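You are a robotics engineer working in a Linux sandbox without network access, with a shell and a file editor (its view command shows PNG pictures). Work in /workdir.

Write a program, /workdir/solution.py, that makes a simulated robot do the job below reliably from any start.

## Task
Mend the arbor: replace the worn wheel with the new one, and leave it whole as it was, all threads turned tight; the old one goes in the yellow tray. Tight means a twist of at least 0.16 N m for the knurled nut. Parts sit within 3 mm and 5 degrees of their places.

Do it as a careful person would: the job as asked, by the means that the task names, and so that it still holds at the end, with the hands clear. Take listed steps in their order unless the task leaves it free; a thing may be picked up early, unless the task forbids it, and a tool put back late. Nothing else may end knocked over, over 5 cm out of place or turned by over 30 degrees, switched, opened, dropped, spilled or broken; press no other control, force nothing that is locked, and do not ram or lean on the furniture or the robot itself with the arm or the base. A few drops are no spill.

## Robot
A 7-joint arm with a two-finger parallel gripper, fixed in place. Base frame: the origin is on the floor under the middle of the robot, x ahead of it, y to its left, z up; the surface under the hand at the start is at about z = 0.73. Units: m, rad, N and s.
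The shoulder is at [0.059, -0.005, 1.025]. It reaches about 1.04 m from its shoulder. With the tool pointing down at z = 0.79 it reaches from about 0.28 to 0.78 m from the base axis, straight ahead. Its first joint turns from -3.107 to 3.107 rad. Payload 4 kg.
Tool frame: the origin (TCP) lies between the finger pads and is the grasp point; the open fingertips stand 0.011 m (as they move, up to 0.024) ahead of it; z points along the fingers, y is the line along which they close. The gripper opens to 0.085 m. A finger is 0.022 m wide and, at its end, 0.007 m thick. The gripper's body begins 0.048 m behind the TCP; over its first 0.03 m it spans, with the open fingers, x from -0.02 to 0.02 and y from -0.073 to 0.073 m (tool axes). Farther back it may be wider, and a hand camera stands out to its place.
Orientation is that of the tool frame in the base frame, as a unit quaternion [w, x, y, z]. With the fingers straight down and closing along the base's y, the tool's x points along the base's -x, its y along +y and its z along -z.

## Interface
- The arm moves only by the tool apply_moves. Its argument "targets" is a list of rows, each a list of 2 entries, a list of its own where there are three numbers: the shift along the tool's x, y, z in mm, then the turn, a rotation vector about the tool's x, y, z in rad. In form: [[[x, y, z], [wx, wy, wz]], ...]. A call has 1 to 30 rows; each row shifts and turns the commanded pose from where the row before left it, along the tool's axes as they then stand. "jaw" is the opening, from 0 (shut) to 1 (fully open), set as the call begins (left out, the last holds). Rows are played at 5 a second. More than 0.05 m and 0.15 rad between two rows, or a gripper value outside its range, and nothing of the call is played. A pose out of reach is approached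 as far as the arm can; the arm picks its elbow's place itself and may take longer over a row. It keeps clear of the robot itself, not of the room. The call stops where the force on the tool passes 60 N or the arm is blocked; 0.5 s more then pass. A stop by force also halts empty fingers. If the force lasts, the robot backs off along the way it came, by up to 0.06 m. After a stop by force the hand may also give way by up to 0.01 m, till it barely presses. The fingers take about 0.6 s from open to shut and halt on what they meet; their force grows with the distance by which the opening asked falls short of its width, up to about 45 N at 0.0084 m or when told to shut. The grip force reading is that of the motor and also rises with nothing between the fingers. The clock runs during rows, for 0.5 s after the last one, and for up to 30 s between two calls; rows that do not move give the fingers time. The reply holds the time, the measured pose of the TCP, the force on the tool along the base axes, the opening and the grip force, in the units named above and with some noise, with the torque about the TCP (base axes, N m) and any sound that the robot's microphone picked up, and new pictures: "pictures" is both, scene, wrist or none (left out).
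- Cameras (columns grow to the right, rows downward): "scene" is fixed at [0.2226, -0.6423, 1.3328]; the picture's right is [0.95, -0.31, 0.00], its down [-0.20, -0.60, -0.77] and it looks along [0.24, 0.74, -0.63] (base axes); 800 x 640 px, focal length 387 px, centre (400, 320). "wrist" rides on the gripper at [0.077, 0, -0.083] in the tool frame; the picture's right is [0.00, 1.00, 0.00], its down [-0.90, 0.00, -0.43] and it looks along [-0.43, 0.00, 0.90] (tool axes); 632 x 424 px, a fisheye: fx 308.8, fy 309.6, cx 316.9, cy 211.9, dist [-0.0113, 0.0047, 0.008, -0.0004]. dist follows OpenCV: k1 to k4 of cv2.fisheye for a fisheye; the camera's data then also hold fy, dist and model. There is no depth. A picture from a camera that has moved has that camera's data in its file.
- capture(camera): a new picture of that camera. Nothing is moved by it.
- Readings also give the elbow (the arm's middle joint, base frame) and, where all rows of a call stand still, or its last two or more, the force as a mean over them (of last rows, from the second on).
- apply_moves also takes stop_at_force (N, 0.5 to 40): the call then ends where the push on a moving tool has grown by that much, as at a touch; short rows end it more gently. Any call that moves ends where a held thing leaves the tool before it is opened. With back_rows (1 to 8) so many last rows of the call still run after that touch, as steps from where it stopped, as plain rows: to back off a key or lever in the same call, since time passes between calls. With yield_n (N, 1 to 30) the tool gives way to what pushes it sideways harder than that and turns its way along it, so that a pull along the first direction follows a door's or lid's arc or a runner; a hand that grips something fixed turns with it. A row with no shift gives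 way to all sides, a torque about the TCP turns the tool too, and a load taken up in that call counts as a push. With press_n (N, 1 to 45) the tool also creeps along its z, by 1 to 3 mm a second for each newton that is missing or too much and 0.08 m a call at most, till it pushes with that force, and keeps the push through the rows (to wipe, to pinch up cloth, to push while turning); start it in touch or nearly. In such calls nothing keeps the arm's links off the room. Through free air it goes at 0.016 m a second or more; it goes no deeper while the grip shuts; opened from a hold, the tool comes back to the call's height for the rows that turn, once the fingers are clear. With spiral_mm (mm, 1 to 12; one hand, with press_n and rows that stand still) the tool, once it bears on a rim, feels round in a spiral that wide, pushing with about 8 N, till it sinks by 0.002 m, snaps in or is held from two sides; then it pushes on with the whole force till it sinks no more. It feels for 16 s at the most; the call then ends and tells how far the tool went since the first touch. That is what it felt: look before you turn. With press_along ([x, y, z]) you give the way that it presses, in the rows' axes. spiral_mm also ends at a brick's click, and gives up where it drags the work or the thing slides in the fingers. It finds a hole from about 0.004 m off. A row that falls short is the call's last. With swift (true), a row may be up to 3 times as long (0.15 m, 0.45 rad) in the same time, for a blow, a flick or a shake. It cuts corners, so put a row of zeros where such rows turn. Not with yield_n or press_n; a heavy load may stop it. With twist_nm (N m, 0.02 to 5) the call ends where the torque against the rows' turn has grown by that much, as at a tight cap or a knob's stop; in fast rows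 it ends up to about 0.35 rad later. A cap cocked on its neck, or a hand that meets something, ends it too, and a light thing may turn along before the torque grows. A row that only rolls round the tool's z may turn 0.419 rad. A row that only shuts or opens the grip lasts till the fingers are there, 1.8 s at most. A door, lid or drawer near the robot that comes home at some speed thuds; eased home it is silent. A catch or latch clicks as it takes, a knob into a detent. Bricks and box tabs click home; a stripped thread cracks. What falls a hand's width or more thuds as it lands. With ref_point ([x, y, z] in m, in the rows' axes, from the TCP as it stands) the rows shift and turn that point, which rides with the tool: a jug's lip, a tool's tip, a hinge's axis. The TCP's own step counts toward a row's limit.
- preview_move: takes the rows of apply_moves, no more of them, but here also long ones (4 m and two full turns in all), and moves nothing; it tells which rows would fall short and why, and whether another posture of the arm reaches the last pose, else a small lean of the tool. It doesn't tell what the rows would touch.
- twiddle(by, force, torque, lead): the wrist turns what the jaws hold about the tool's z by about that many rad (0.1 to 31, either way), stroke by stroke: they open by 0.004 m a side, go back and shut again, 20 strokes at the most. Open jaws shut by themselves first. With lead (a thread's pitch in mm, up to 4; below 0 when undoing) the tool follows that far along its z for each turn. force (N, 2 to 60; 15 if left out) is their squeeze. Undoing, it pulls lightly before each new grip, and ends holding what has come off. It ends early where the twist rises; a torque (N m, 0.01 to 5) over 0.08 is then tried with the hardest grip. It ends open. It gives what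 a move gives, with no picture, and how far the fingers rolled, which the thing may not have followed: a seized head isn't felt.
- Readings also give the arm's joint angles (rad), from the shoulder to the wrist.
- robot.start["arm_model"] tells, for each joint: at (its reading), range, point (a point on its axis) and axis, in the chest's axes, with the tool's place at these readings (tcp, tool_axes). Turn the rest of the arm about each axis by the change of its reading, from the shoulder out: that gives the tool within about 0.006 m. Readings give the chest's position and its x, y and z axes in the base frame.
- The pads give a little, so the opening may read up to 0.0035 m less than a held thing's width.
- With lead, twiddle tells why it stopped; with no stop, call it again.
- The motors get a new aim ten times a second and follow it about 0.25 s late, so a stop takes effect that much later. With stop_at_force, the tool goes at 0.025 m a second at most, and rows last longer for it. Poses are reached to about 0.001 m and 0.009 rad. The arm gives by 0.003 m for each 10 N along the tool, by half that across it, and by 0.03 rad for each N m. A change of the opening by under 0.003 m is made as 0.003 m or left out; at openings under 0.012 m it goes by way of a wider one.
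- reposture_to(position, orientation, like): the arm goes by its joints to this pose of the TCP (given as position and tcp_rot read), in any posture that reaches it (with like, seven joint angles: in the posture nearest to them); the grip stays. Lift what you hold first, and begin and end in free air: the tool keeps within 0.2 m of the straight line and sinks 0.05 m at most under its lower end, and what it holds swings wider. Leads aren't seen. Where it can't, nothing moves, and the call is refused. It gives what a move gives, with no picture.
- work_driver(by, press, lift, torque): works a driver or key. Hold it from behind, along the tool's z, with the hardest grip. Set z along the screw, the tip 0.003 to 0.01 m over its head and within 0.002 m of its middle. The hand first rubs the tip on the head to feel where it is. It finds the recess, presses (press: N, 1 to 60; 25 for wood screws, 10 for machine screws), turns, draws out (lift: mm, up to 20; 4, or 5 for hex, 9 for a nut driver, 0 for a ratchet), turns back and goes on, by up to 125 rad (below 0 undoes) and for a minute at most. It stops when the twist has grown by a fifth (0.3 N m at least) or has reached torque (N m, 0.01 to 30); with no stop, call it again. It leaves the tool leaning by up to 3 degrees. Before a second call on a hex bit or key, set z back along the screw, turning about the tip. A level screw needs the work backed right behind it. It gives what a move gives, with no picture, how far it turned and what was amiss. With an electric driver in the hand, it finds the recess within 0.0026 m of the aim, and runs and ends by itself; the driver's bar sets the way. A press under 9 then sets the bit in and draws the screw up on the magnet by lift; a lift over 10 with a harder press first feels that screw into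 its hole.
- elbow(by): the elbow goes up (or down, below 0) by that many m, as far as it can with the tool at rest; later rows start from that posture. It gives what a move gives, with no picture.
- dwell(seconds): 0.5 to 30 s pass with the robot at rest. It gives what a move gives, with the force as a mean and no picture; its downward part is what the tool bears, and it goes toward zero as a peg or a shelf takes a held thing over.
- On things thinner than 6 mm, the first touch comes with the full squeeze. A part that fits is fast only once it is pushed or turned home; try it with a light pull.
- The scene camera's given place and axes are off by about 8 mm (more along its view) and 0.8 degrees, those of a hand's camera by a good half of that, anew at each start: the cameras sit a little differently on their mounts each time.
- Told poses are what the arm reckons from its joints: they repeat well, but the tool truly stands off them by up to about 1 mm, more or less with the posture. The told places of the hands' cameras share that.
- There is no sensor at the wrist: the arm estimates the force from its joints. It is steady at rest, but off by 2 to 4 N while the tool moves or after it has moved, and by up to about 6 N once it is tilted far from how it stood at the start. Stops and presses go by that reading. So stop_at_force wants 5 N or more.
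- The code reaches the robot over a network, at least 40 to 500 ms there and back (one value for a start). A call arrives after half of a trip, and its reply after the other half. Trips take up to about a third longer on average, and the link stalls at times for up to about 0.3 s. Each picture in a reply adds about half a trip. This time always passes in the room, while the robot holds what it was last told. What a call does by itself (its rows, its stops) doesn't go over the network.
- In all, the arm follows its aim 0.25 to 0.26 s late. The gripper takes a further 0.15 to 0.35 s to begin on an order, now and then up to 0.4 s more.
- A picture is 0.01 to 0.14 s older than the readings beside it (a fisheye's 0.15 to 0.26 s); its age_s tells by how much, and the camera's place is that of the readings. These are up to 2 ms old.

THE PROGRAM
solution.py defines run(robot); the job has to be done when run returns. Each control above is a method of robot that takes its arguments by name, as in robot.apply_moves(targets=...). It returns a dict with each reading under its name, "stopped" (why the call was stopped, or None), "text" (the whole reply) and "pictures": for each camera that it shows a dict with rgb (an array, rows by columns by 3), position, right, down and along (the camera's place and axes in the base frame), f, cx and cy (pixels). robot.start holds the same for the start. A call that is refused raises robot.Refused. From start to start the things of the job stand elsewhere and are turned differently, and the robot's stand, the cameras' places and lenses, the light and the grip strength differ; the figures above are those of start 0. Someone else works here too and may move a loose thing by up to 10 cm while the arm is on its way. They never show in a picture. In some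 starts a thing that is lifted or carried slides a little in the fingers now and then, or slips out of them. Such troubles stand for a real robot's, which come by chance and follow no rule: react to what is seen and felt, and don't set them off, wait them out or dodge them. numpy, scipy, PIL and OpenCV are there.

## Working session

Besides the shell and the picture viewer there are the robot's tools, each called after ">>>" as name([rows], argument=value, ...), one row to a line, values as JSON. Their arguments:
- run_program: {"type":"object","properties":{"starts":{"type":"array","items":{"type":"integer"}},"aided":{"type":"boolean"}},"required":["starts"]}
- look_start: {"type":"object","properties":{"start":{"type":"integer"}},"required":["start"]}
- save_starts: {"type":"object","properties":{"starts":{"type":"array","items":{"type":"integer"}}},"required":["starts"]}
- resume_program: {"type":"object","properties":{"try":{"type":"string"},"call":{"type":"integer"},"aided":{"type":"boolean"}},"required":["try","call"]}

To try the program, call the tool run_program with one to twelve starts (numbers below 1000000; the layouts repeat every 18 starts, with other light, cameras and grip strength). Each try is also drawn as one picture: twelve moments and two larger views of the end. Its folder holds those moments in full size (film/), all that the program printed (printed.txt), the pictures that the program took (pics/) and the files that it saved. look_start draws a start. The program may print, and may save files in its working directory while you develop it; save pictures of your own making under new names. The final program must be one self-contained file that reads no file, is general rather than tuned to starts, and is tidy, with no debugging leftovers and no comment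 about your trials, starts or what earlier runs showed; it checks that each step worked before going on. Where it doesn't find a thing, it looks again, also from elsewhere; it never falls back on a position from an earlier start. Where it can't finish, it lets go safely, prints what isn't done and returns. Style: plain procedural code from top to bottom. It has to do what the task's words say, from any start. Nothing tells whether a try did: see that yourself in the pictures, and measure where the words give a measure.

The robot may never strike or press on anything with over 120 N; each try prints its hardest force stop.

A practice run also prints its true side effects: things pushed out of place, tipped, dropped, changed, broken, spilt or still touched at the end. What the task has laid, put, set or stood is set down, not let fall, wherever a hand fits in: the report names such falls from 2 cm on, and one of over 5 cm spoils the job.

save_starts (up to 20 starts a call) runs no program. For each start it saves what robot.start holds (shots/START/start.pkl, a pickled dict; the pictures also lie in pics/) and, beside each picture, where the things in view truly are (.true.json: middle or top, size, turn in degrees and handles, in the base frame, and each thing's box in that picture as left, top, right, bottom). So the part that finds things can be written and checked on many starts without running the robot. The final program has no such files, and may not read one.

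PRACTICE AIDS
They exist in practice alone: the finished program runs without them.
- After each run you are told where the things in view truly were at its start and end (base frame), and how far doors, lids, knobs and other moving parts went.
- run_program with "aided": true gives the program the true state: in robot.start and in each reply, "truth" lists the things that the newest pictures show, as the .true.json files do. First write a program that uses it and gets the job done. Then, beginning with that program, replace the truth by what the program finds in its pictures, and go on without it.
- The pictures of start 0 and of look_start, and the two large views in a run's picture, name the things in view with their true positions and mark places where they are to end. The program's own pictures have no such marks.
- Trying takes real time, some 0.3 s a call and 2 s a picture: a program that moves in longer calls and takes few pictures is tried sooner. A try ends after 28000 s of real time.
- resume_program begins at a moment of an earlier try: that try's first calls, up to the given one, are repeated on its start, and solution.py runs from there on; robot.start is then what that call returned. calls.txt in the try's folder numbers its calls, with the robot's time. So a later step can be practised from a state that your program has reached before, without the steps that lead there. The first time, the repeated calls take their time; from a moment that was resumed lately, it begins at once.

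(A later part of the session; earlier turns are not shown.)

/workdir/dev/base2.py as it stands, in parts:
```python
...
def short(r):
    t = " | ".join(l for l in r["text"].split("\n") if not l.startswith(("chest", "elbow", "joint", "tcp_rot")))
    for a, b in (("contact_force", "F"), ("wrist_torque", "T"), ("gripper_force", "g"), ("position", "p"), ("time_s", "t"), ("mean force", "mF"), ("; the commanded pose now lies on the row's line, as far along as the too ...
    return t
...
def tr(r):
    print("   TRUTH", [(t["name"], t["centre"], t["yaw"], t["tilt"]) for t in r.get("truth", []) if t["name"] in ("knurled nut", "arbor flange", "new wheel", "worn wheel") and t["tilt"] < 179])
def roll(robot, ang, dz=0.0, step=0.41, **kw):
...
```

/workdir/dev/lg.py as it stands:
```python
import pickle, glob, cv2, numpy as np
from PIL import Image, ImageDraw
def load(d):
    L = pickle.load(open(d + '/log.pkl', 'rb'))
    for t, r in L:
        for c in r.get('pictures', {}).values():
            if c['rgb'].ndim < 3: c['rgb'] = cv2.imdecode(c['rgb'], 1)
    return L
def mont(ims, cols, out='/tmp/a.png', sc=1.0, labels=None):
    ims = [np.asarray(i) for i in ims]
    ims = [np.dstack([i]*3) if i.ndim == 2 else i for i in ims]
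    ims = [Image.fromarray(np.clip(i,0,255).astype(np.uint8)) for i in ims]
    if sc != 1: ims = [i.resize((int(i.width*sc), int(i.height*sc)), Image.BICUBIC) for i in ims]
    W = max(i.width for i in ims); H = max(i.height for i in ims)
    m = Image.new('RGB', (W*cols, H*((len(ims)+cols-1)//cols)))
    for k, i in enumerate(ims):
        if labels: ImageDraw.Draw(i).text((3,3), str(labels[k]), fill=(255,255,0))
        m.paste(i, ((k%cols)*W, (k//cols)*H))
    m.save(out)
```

View /tmp/a.png

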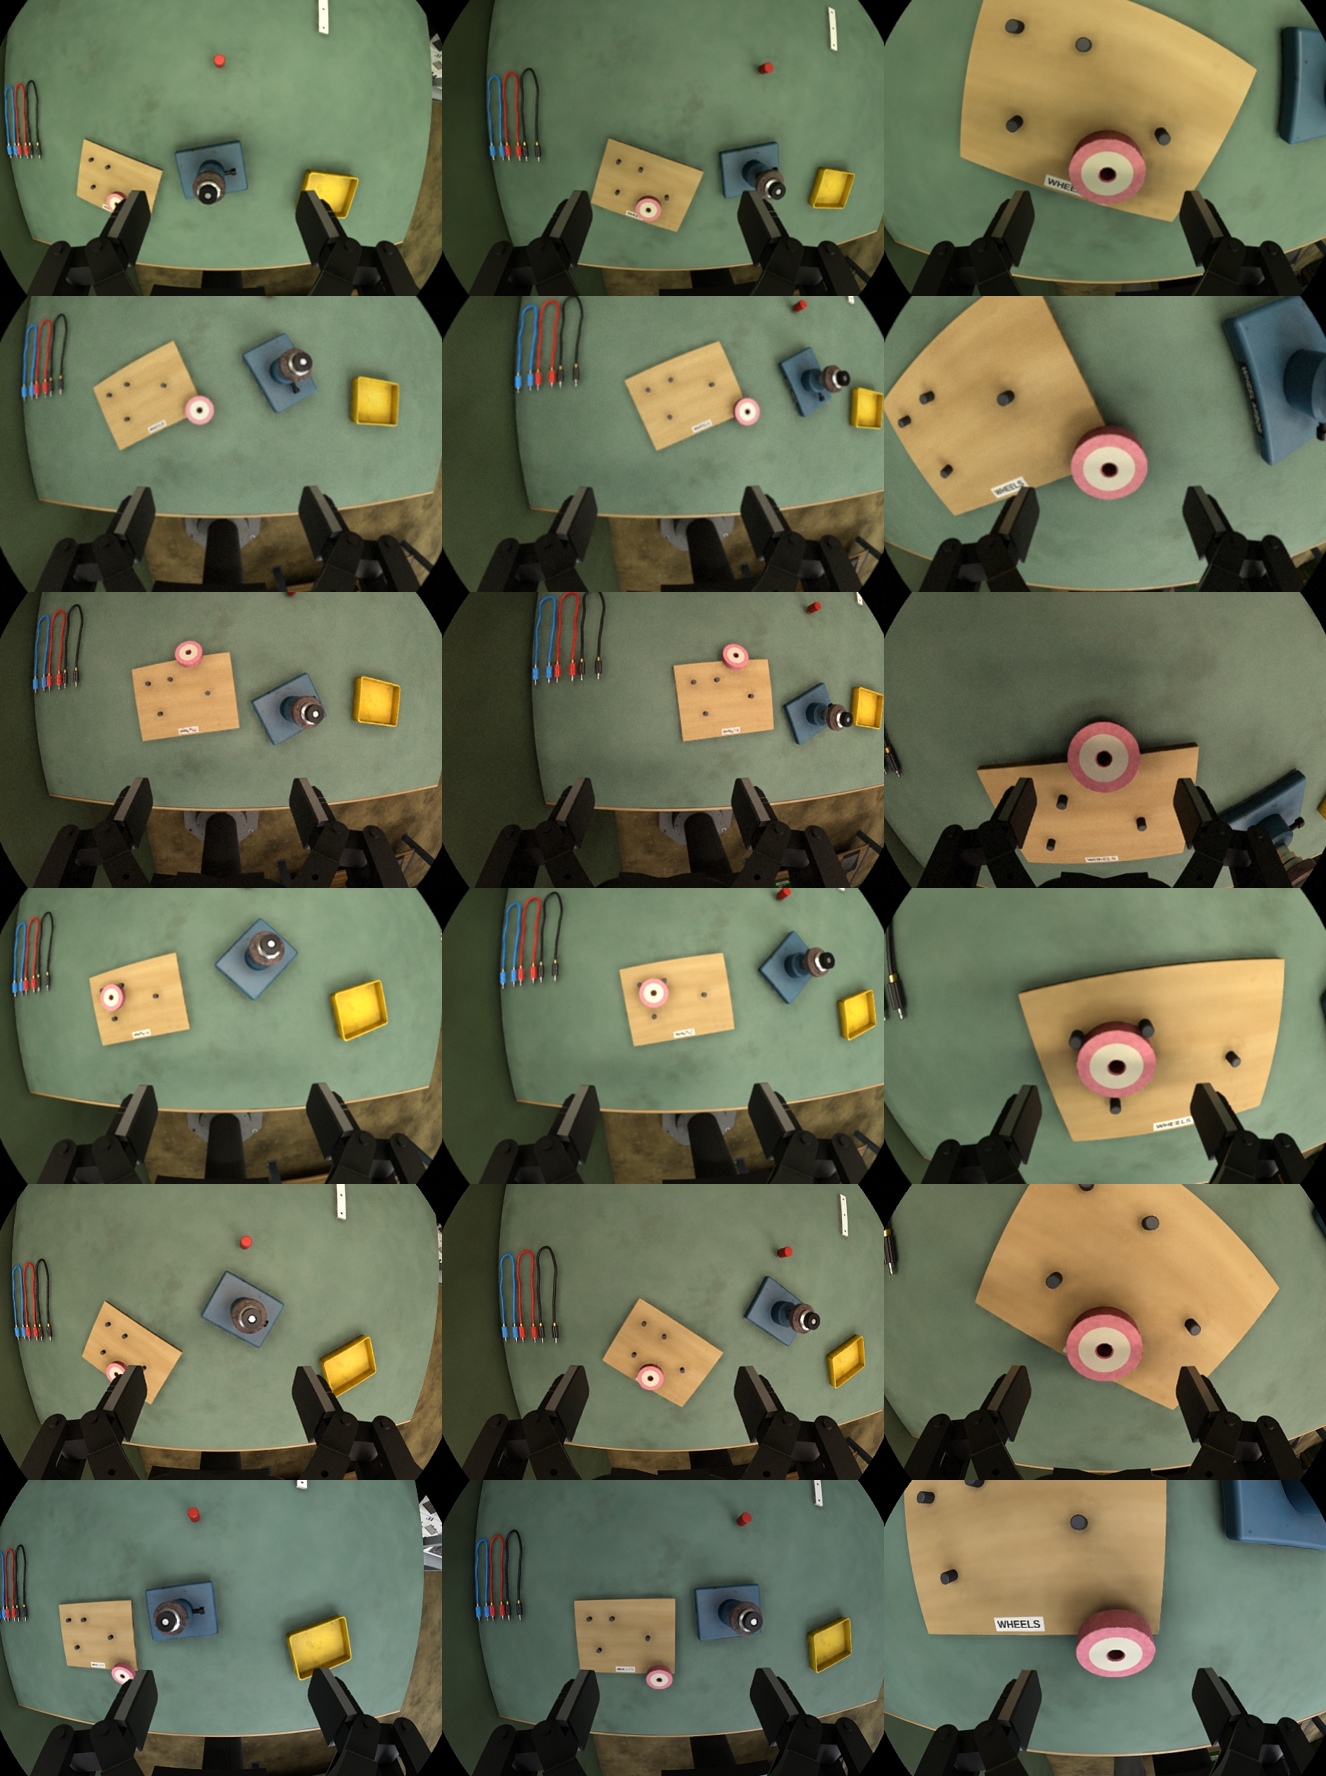

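View /tmp/b.png

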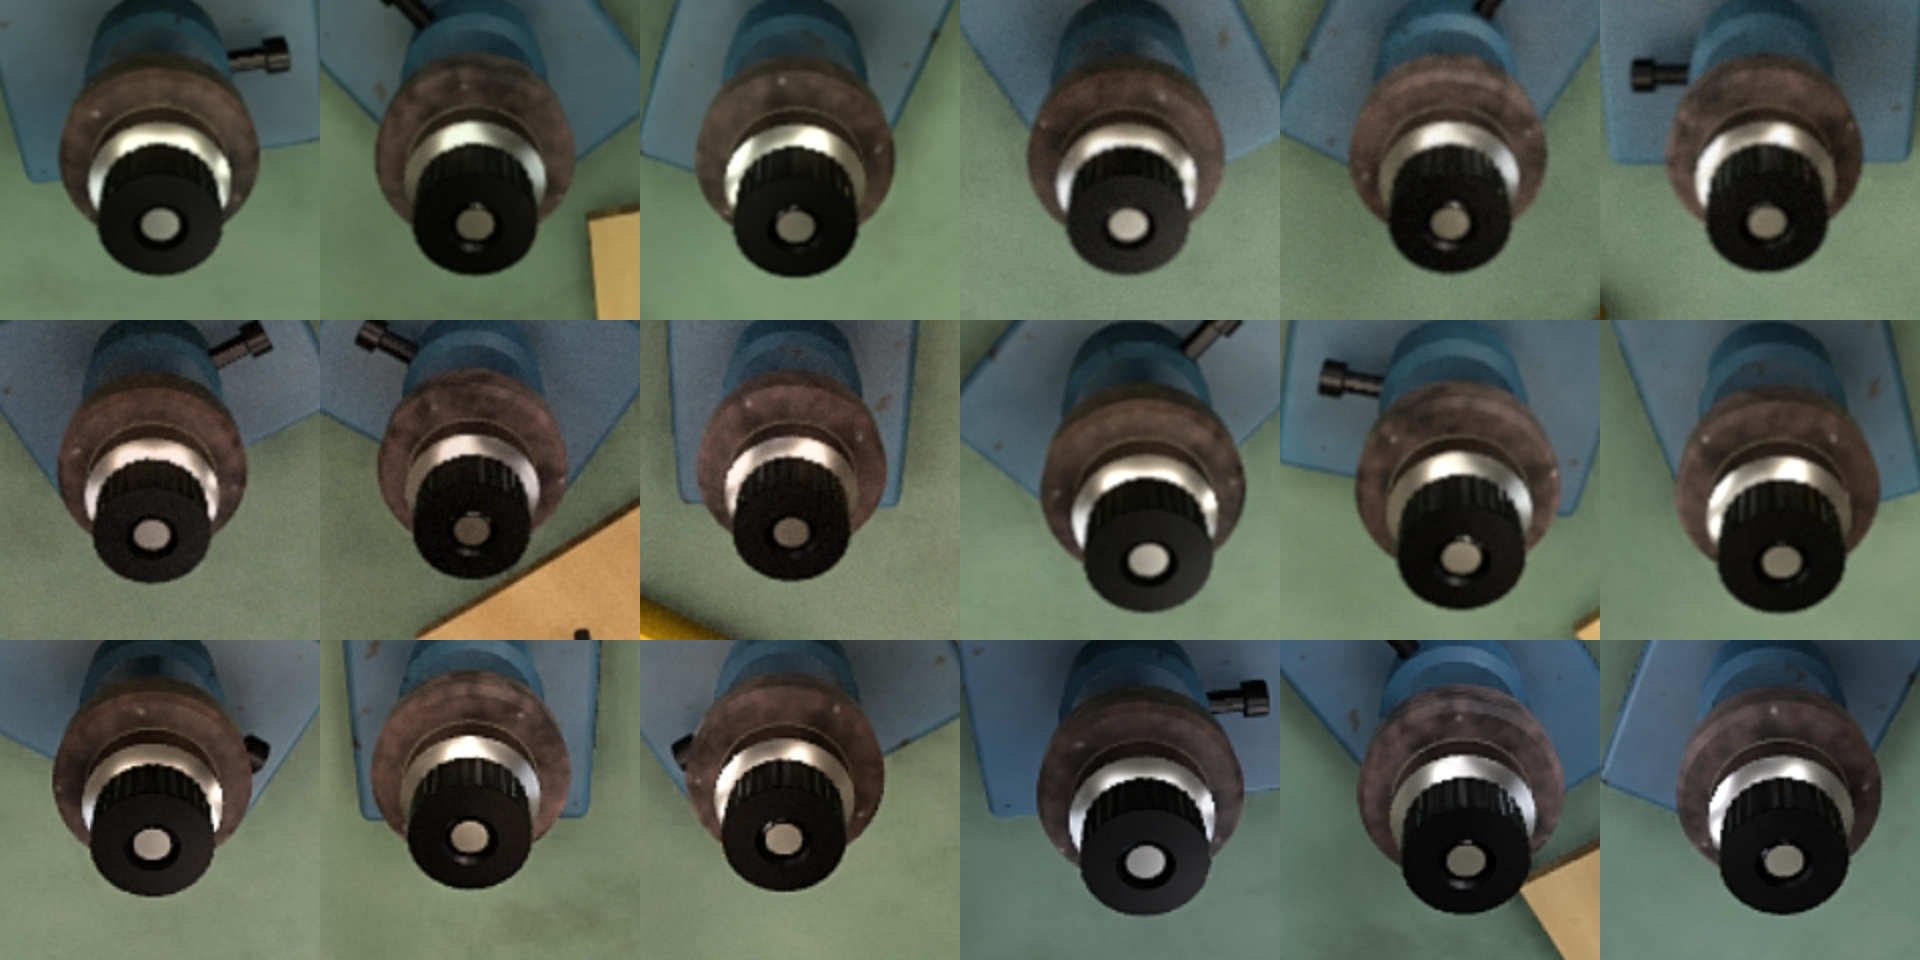

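```bash
cd /workdir/dev; cat > vis0.py <<'EOF'
import numpy as np, cv2
from scipy.spatial.transform import Rotation as Rot
from scipy.optimize import least_squares
UP = np.array([0, 0, 1.0])
def camera(pic, mount):
    axes = np.array([pic["right"], pic["down"], pic["along"]]).T
    return pic["position"] + axes @ mount[:3], axes @ Rot.from_rotvec(mount[3:]).as_matrix()
def project(pic, pts, mount):
    o, A = camera(pic, mount)
    q = (pts - o) @ A
    r = np.hypot(q[..., 0], q[..., 1]) + 1e-12
    t = np.arctan2(r, q[..., 2]); k = pic["dist"]; t2 = t * t
    s = t * (1 + t2 * (k[0] + t2 * (k[1] + t2 * (k[2] + t2 * k[3])))) / r
    return np.stack([pic["cx"] + pic["f"] * q[..., 0] * s, pic["cy"] + pic["fy"] * q[..., 1] * s], -1)
def sample(img, uv):
    return cv2.remap(img, uv[..., 0].astype(np.float32), uv[..., 1].astype(np.float32), cv2.INTER_LINEAR, borderMode=cv2.BORDER_REPLICATE)
def axis_of(t): return np.array([t[0], t[1], 1.0]) / np.sqrt(1 + t[0] ** 2 + t[1] ** 2)
def circle(c, n, eye, r, h, phi):
    u = eye - c; u = u - n * (u @ n); u /= np.linalg.norm(u); v = np.cross(n, u)
    return c + np.multiply.outer(h, n) + (r * np.cos(phi))[..., None] * u + (r * np.sin(phi))[..., None] * v
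LIGHT, DARK, PINK, RED = np.array([.3, .5, .2]), -np.array([.3, .5, .2]), np.array([.7, -1.2, .5]), np.array([1.5, -1., -.5])
def ring_points(rings):
    out = []
    for i, (r, h, a, b, col) in enumerate(rings):
        n = max(6, int(np.radians(b - a) * max(r, 6) / 1.5))
        for p in np.radians(a + (b - a) * (np.arange(n) + .5) / n):
            for s in (1, -1): out.append([r / 1000, h / 1000, s * p, i, *col])
    return np.array(out)
def outline(pic, M, c, n, mount):
    eye = pic["position"]
    uv = project(pic, circle(c, n, eye, M[:, 0], M[:, 1], M[:, 2]), mount)
    t = project(pic, circle(c, n, eye, M[:, 0], M[:, 1], M[:, 2] + 0.01), mount) - uv
    o = project(pic, circle(c, n, eye, M[:, 0] * 1.01, M[:, 1], M[:, 2]), mount) - uv
    nm = np.stack([t[:, 1], -t[:, 0]], 1); nm /= np.linalg.norm(nm, axis=1)[:, None]
    return uv, nm * np.sign((nm * o).sum(1))[:, None]
def contrast(img, M, uv, nm):
    d = sample(img, uv - nm[:, None]) - sample(img, uv + nm[:, None])
    return np.where(M[:, 4:].any(1)[:, None], (d * M[:, None, 4:]).sum(-1), np.abs(d).mean(-1))
def smooth(pic): return cv2.GaussianBlur(pic["rgb"].astype(np.float32), (0, 0), 0.8)
def coarse(pic, M, c, n, mount, span):
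    uv, nm = outline(pic, M, c, n, mount)
    g = np.arange(-span, span + 1.0); sh = np.stack(np.meshgrid(g, g), -1).reshape(-1, 2)
    sc = np.tanh(contrast(smooth(pic), M, uv[:, None] + sh, nm) / 25).mean(0)
    return sh[sc.argmax()], sc.max()
def edges(pic, M, c, n, mount, span, shift=0):
    uv, nm = outline(pic, M, c, n, mount); uv = uv + shift
    s = np.arange(-span, span + 0.01, 0.25)
    e = contrast(smooth(pic), M, uv[:, None] + s[:, None] * nm[:, None], nm)
    k = e.argmax(1); i = np.arange(len(k)); top = e[i, k]
    w = np.maximum(e - 0.7 * top[:, None], 0) * (np.abs(s - s[k][:, None]) < 2)
    off = (w * s).sum(1) / (w.sum(1) + 1e-9)
    good = (k > 0) & (k < len(s) - 1) & (top > 5)
    return uv + off[:, None] * nm, nm, good * np.tanh(np.maximum(top, 0) / 20)
def draw(pic, M, c, n, mount, sc=4, half=70):
    uv, _ = outline(pic, M, c, n, mount)
    m = ((uv.min(0) + uv.max(0)) / 2).round().astype(int)
    im = cv2.getRectSubPix(pic["rgb"], (2 * half + 1, 2 * half + 1), (float(m[0]), float(m[1])))
    im = cv2.resize(im, None, fx=sc, fy=sc, interpolation=cv2.INTER_CUBIC)
    for p in (uv - m + half + 0.5) * sc - 0.5: cv2.circle(im, (int(round(p[0])), int(round(p[1]))), 1, (0, 255, 255), -1)
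    return im
EOF
cat > cal0.py <<'EOF'
from vis0 import *
from lg import *
RINGS = [(4.2, -1, 0, 180, LIGHT), (13.9, 0, 110, 180, DARK), (13.9, -14, 0, 60, DARK), (26, -42, 0, 70, RED), (26, -29, 95, 125, RED)]
def calib(L, free=False):
    pics = [r["pictures"]["wrist"] for t, r in L if t == "arbor"]
    tn = np.array([t for t in L[7][1]["truth"] if t["name"] == "knurled nut"][0]["centre"]) + [0, 0, .007]
    M = ring_points(RINGS); x = np.r_[np.zeros(6), tn, np.zeros(2 * len(RINGS))]
    sig = np.r_[[.005] * 3, [.008] * 3, .01, .01, .0002, [.001 if free else 1e-5] * (2 * len(RINGS))]; x0 = x.copy()
    def MM(x):
        m = M.copy(); m[:, :2] += x[9:].reshape(-1, 2)[M[:, 3].astype(int)]; return m
    for it, span in enumerate((4, 3, 2)):
        E = []
        for p in pics:
            sh = coarse(p, M, x[6:9], UP, x[:6], 25)[0] if it == 0 else 0
            E.append(edges(p, MM(x), x[6:9], UP, x[:6], span, sh))
        def res(x):
            m = MM(x)
            return np.concatenate([((project(p, circle(x[6:9], UP, p["position"], m[:, 0], m[:, 1], m[:, 2]), x[:6]) - e[0]) * e[1]).sum(1) * e[2] for p, e in zip(pics, E)] + [(x - x0) / sig * 3])
        x = least_squares(res, x, x_scale=sig, loss="soft_l1").x
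    r = res(x)[:-len(x)].reshape(len(pics), -1)
    return x, tn, r, pics, MM(x)
if __name__ == "__main__":
    ims = []
    for d in sorted(glob.glob('../runs/007*')):
        L = load(d)
        for free in (0, 1):
            x, tn, r, pics, M = calib(L, free)
            print(d[-7:], np.round(x[:6] * 1000, 1), np.round((x[6:9] - tn) * 1000, 2), np.round(np.sqrt((r ** 2).mean(1)), 2), np.round(x[9:] * 1000, 1) if free else "")
        ims.append(draw(pics[1], M, x[6:9], UP, x[:6]))
    mont(ims, 3)
EOF
time python3 cal0.py
```

```text
start18 [-0.5 -2.   2.3  3.3 -1.4  3.1] [ 1.06 -0.09  0.03] [0.87 0.55 0.51 0.62 0.61 0.53] 
start18 [-0.5 -3.   4.  -4.6 -1.4  3.3] [ 0.92 -0.1   0.01] [0.51 0.48 0.34 0.33 0.33 0.26] [-0.1 -0.5 -0.4 -0.3 -0.3  0.4  0.   2.4  0.   0.1]
start19 [ -2.8  -4.    0.6 -11.8  -0.3   8.3] [-0.93  0.43  0.03] [0.94 0.65 0.71 0.64 0.56 0.61] 
start19 [ -2.7  -4.9   2.5 -19.4  -0.5   9.6] [-1.14  0.37  0.01] [0.61 0.28 0.36 0.26 0.37 0.38] [ 0.  -0.6 -0.7 -0.1 -0.4  0.3 -0.4  1.8  0.   0. ]
start22 [  0.9  -2.9  -6.1 -14.3  -0.4   0.4] [-0.32  0.74  0.03] [0.87 0.61 0.61 0.75 0.7  0.58] 
start22 [  0.9  -3.4  -4.1 -18.7  -1.    0.7] [-0.52  0.74  0.  ] [0.43 0.32 0.43 0.4  0.26 0.25] [-0.1 -0.7 -0.6 -0.3 -0.4  0.2 -0.3  1.7 -0.1  0.1]
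start27 [-6.  -5.2  6.4  0.2  0.3  6.2] [ 0.32 -0.3   0.03] [0.94 0.65 0.66 0.66 0.51 0.71] 
start27 [ -5.9  -6.7   8.3 -11.8  -0.3   6. ] [ 0.09 -0.32  0.01] [0.45 0.34 0.34 0.25 0.37 0.39] [-0.  -0.7 -0.6 -0.2 -0.4  0.1 -0.5  1.3 -0.   0.3]
start33 [  1.1   1.1   1.7 -10.    3.7  -3.8] [-1.29  0.03  0.03] [0.96 0.53 0.59 0.46 0.52 0.55] 
start33 [  0.9  -0.3   3.  -20.2   5.2  -3.2] [-1.43  0.01  0.01] [0.6  0.28 0.29 0.31 0.35 0.27] [-0.1 -0.6 -0.4 -0.3 -0.2  0.3 -0.2  1.7  0.1  0.1]
start35 [-5.6 -0.6  7.1  0.5 -5.6  6.1] [0.94 0.64 0.03] [0.86 0.48 0.6  0.47 0.63 0.54] 
start35 [-5.7 -2.   8.6 -9.4 -4.3  5.9] [0.82 0.62 0.  ] [0.59 0.31 0.34 0.25 0.35 0.3 ] [-0.1 -0.6 -0.2 -0.5 -0.1  0.3  0.   2.1  0.1  0.1]
real	0m8.009s
user	0m10.740s
sys	0m0.661s
```

View /tmp/a.png

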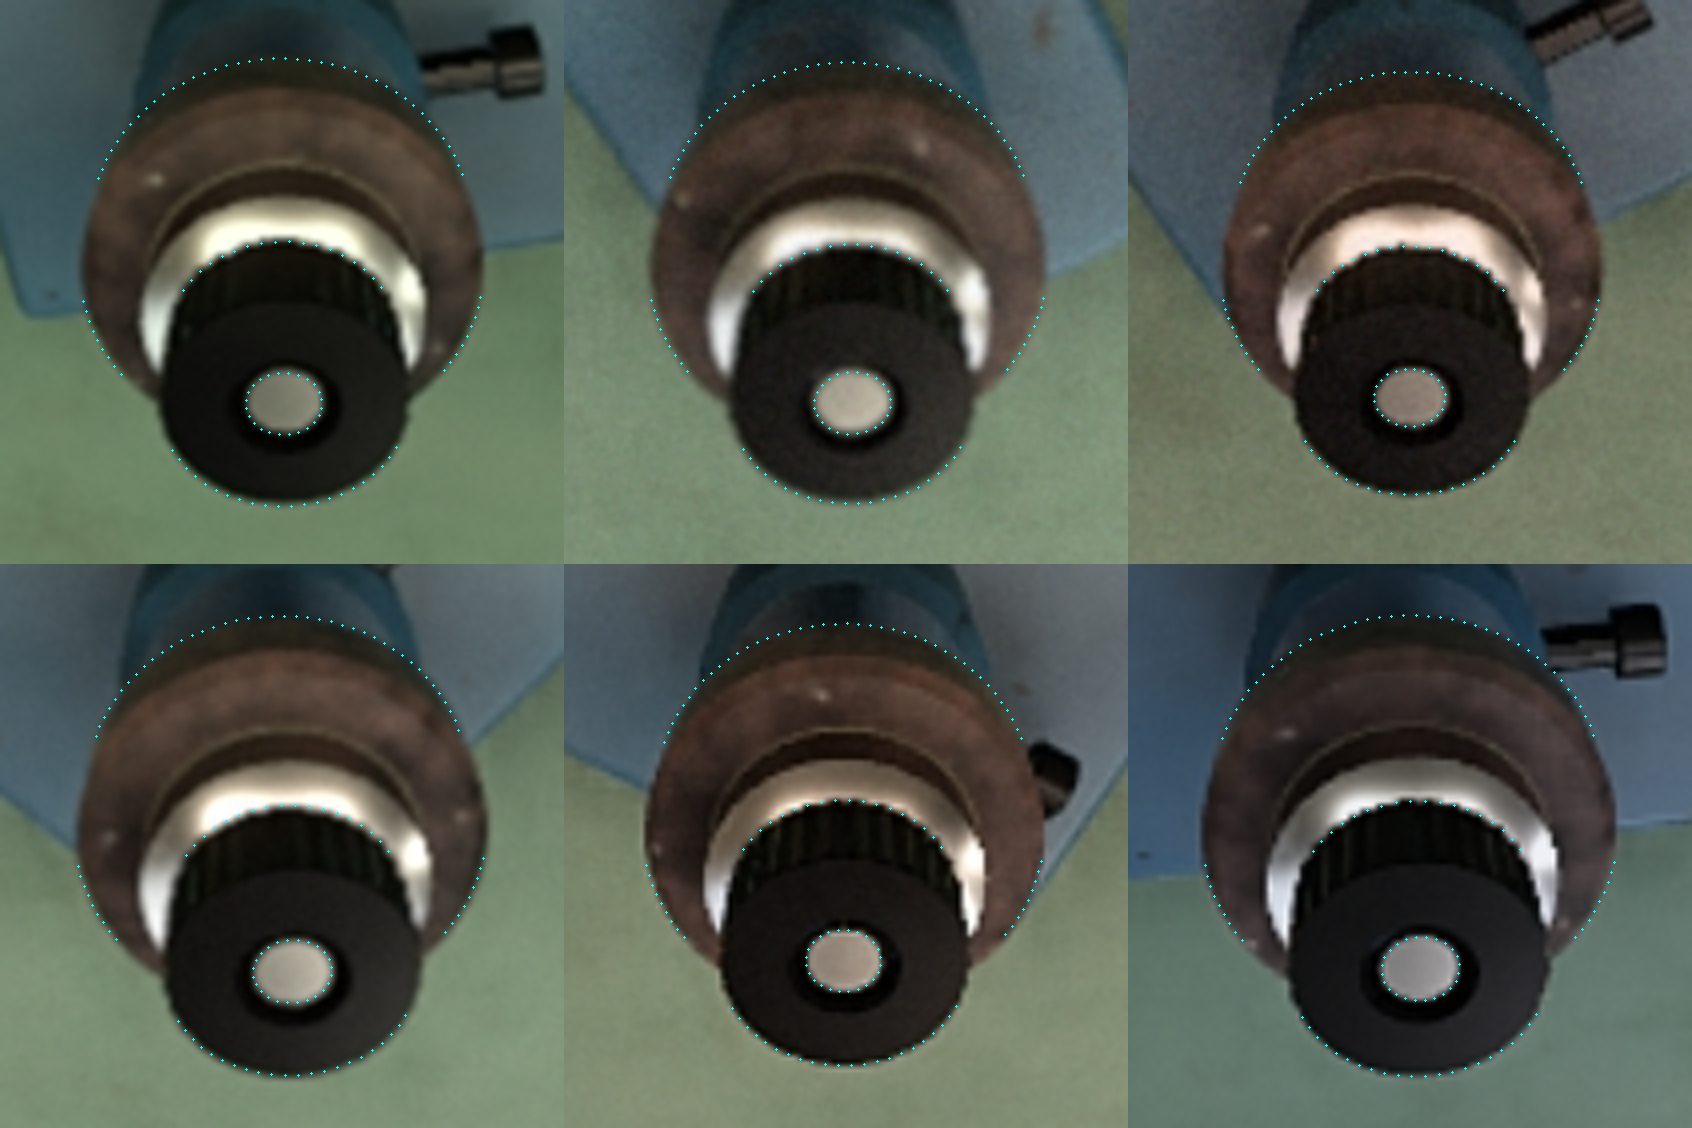

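```bash
cd /workdir/dev; cat > col.py <<'EOF'
from vis0 import *
from lg import *
import json
import matplotlib; matplotlib.use("Agg"); import matplotlib.pyplot as plt
P=[]
for s in range(18):
    P.append(pickle.load(open(f'../shots/{s}/start.pkl','rb'))['pictures']['wrist'])
for d in sorted(glob.glob('../runs/007*')):
    P.append(load(d)[0][1]['pictures']['wrist'])
xs=np.arange(0.4,0.9,.002); ys=np.arange(-.45,.45,.002)
G=np.stack([*np.meshgrid(xs,ys,indexing='ij'),np.full((len(xs),len(ys)),.735)],-1)
A=[]
for p in P:
    im=cv2.GaussianBlur(p['rgb'].astype(np.float32),(0,0),1.2)
    uv=project(p,G,np.zeros(6)); ok=(uv[...,0]>40)&(uv[...,0]<590)&(uv[...,1]>0)&(uv[...,1]<400)
    o=sample(im,uv)[ok]; l=np.log(o+8)
    f=np.stack([l[:,0]-l[:,1],l[:,2]-l[:,1],l[:,1]],1)
    b=o.mean(1)>50
    m=np.median(f[b],0); print(np.round(m,2),end=' ')
    A.append(f-m)
A=np.concatenate(A)
fig,ax=plt.subplots(1,2,figsize=(16,8))
b=A[:,2]>-.9
ax[0].hist2d(A[b,0],A[b,1],bins=250,range=[[-.8,1.6],[-2,1]],norm=matplotlib.colors.LogNorm()); ax[0].grid()
ax[1].hist2d(A[:,0],A[:,2],bins=250,range=[[-.8,1.6],[-2.5,1]],norm=matplotlib.colors.LogNorm()); ax[1].grid()
plt.tight_layout(); plt.savefig('/tmp/a.png',dpi=85)
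EOF
python3 col.py
```

```text
Traceback (most recent call last):
  File "/workdir/dev/col.py", line 4, in <module>
    import matplotlib; matplotlib.use("Agg"); import matplotlib.pyplot as plt
    ^^^^^^^^^^^^^^^^^
ModuleNotFoundError: No module named 'matplotlib'
```

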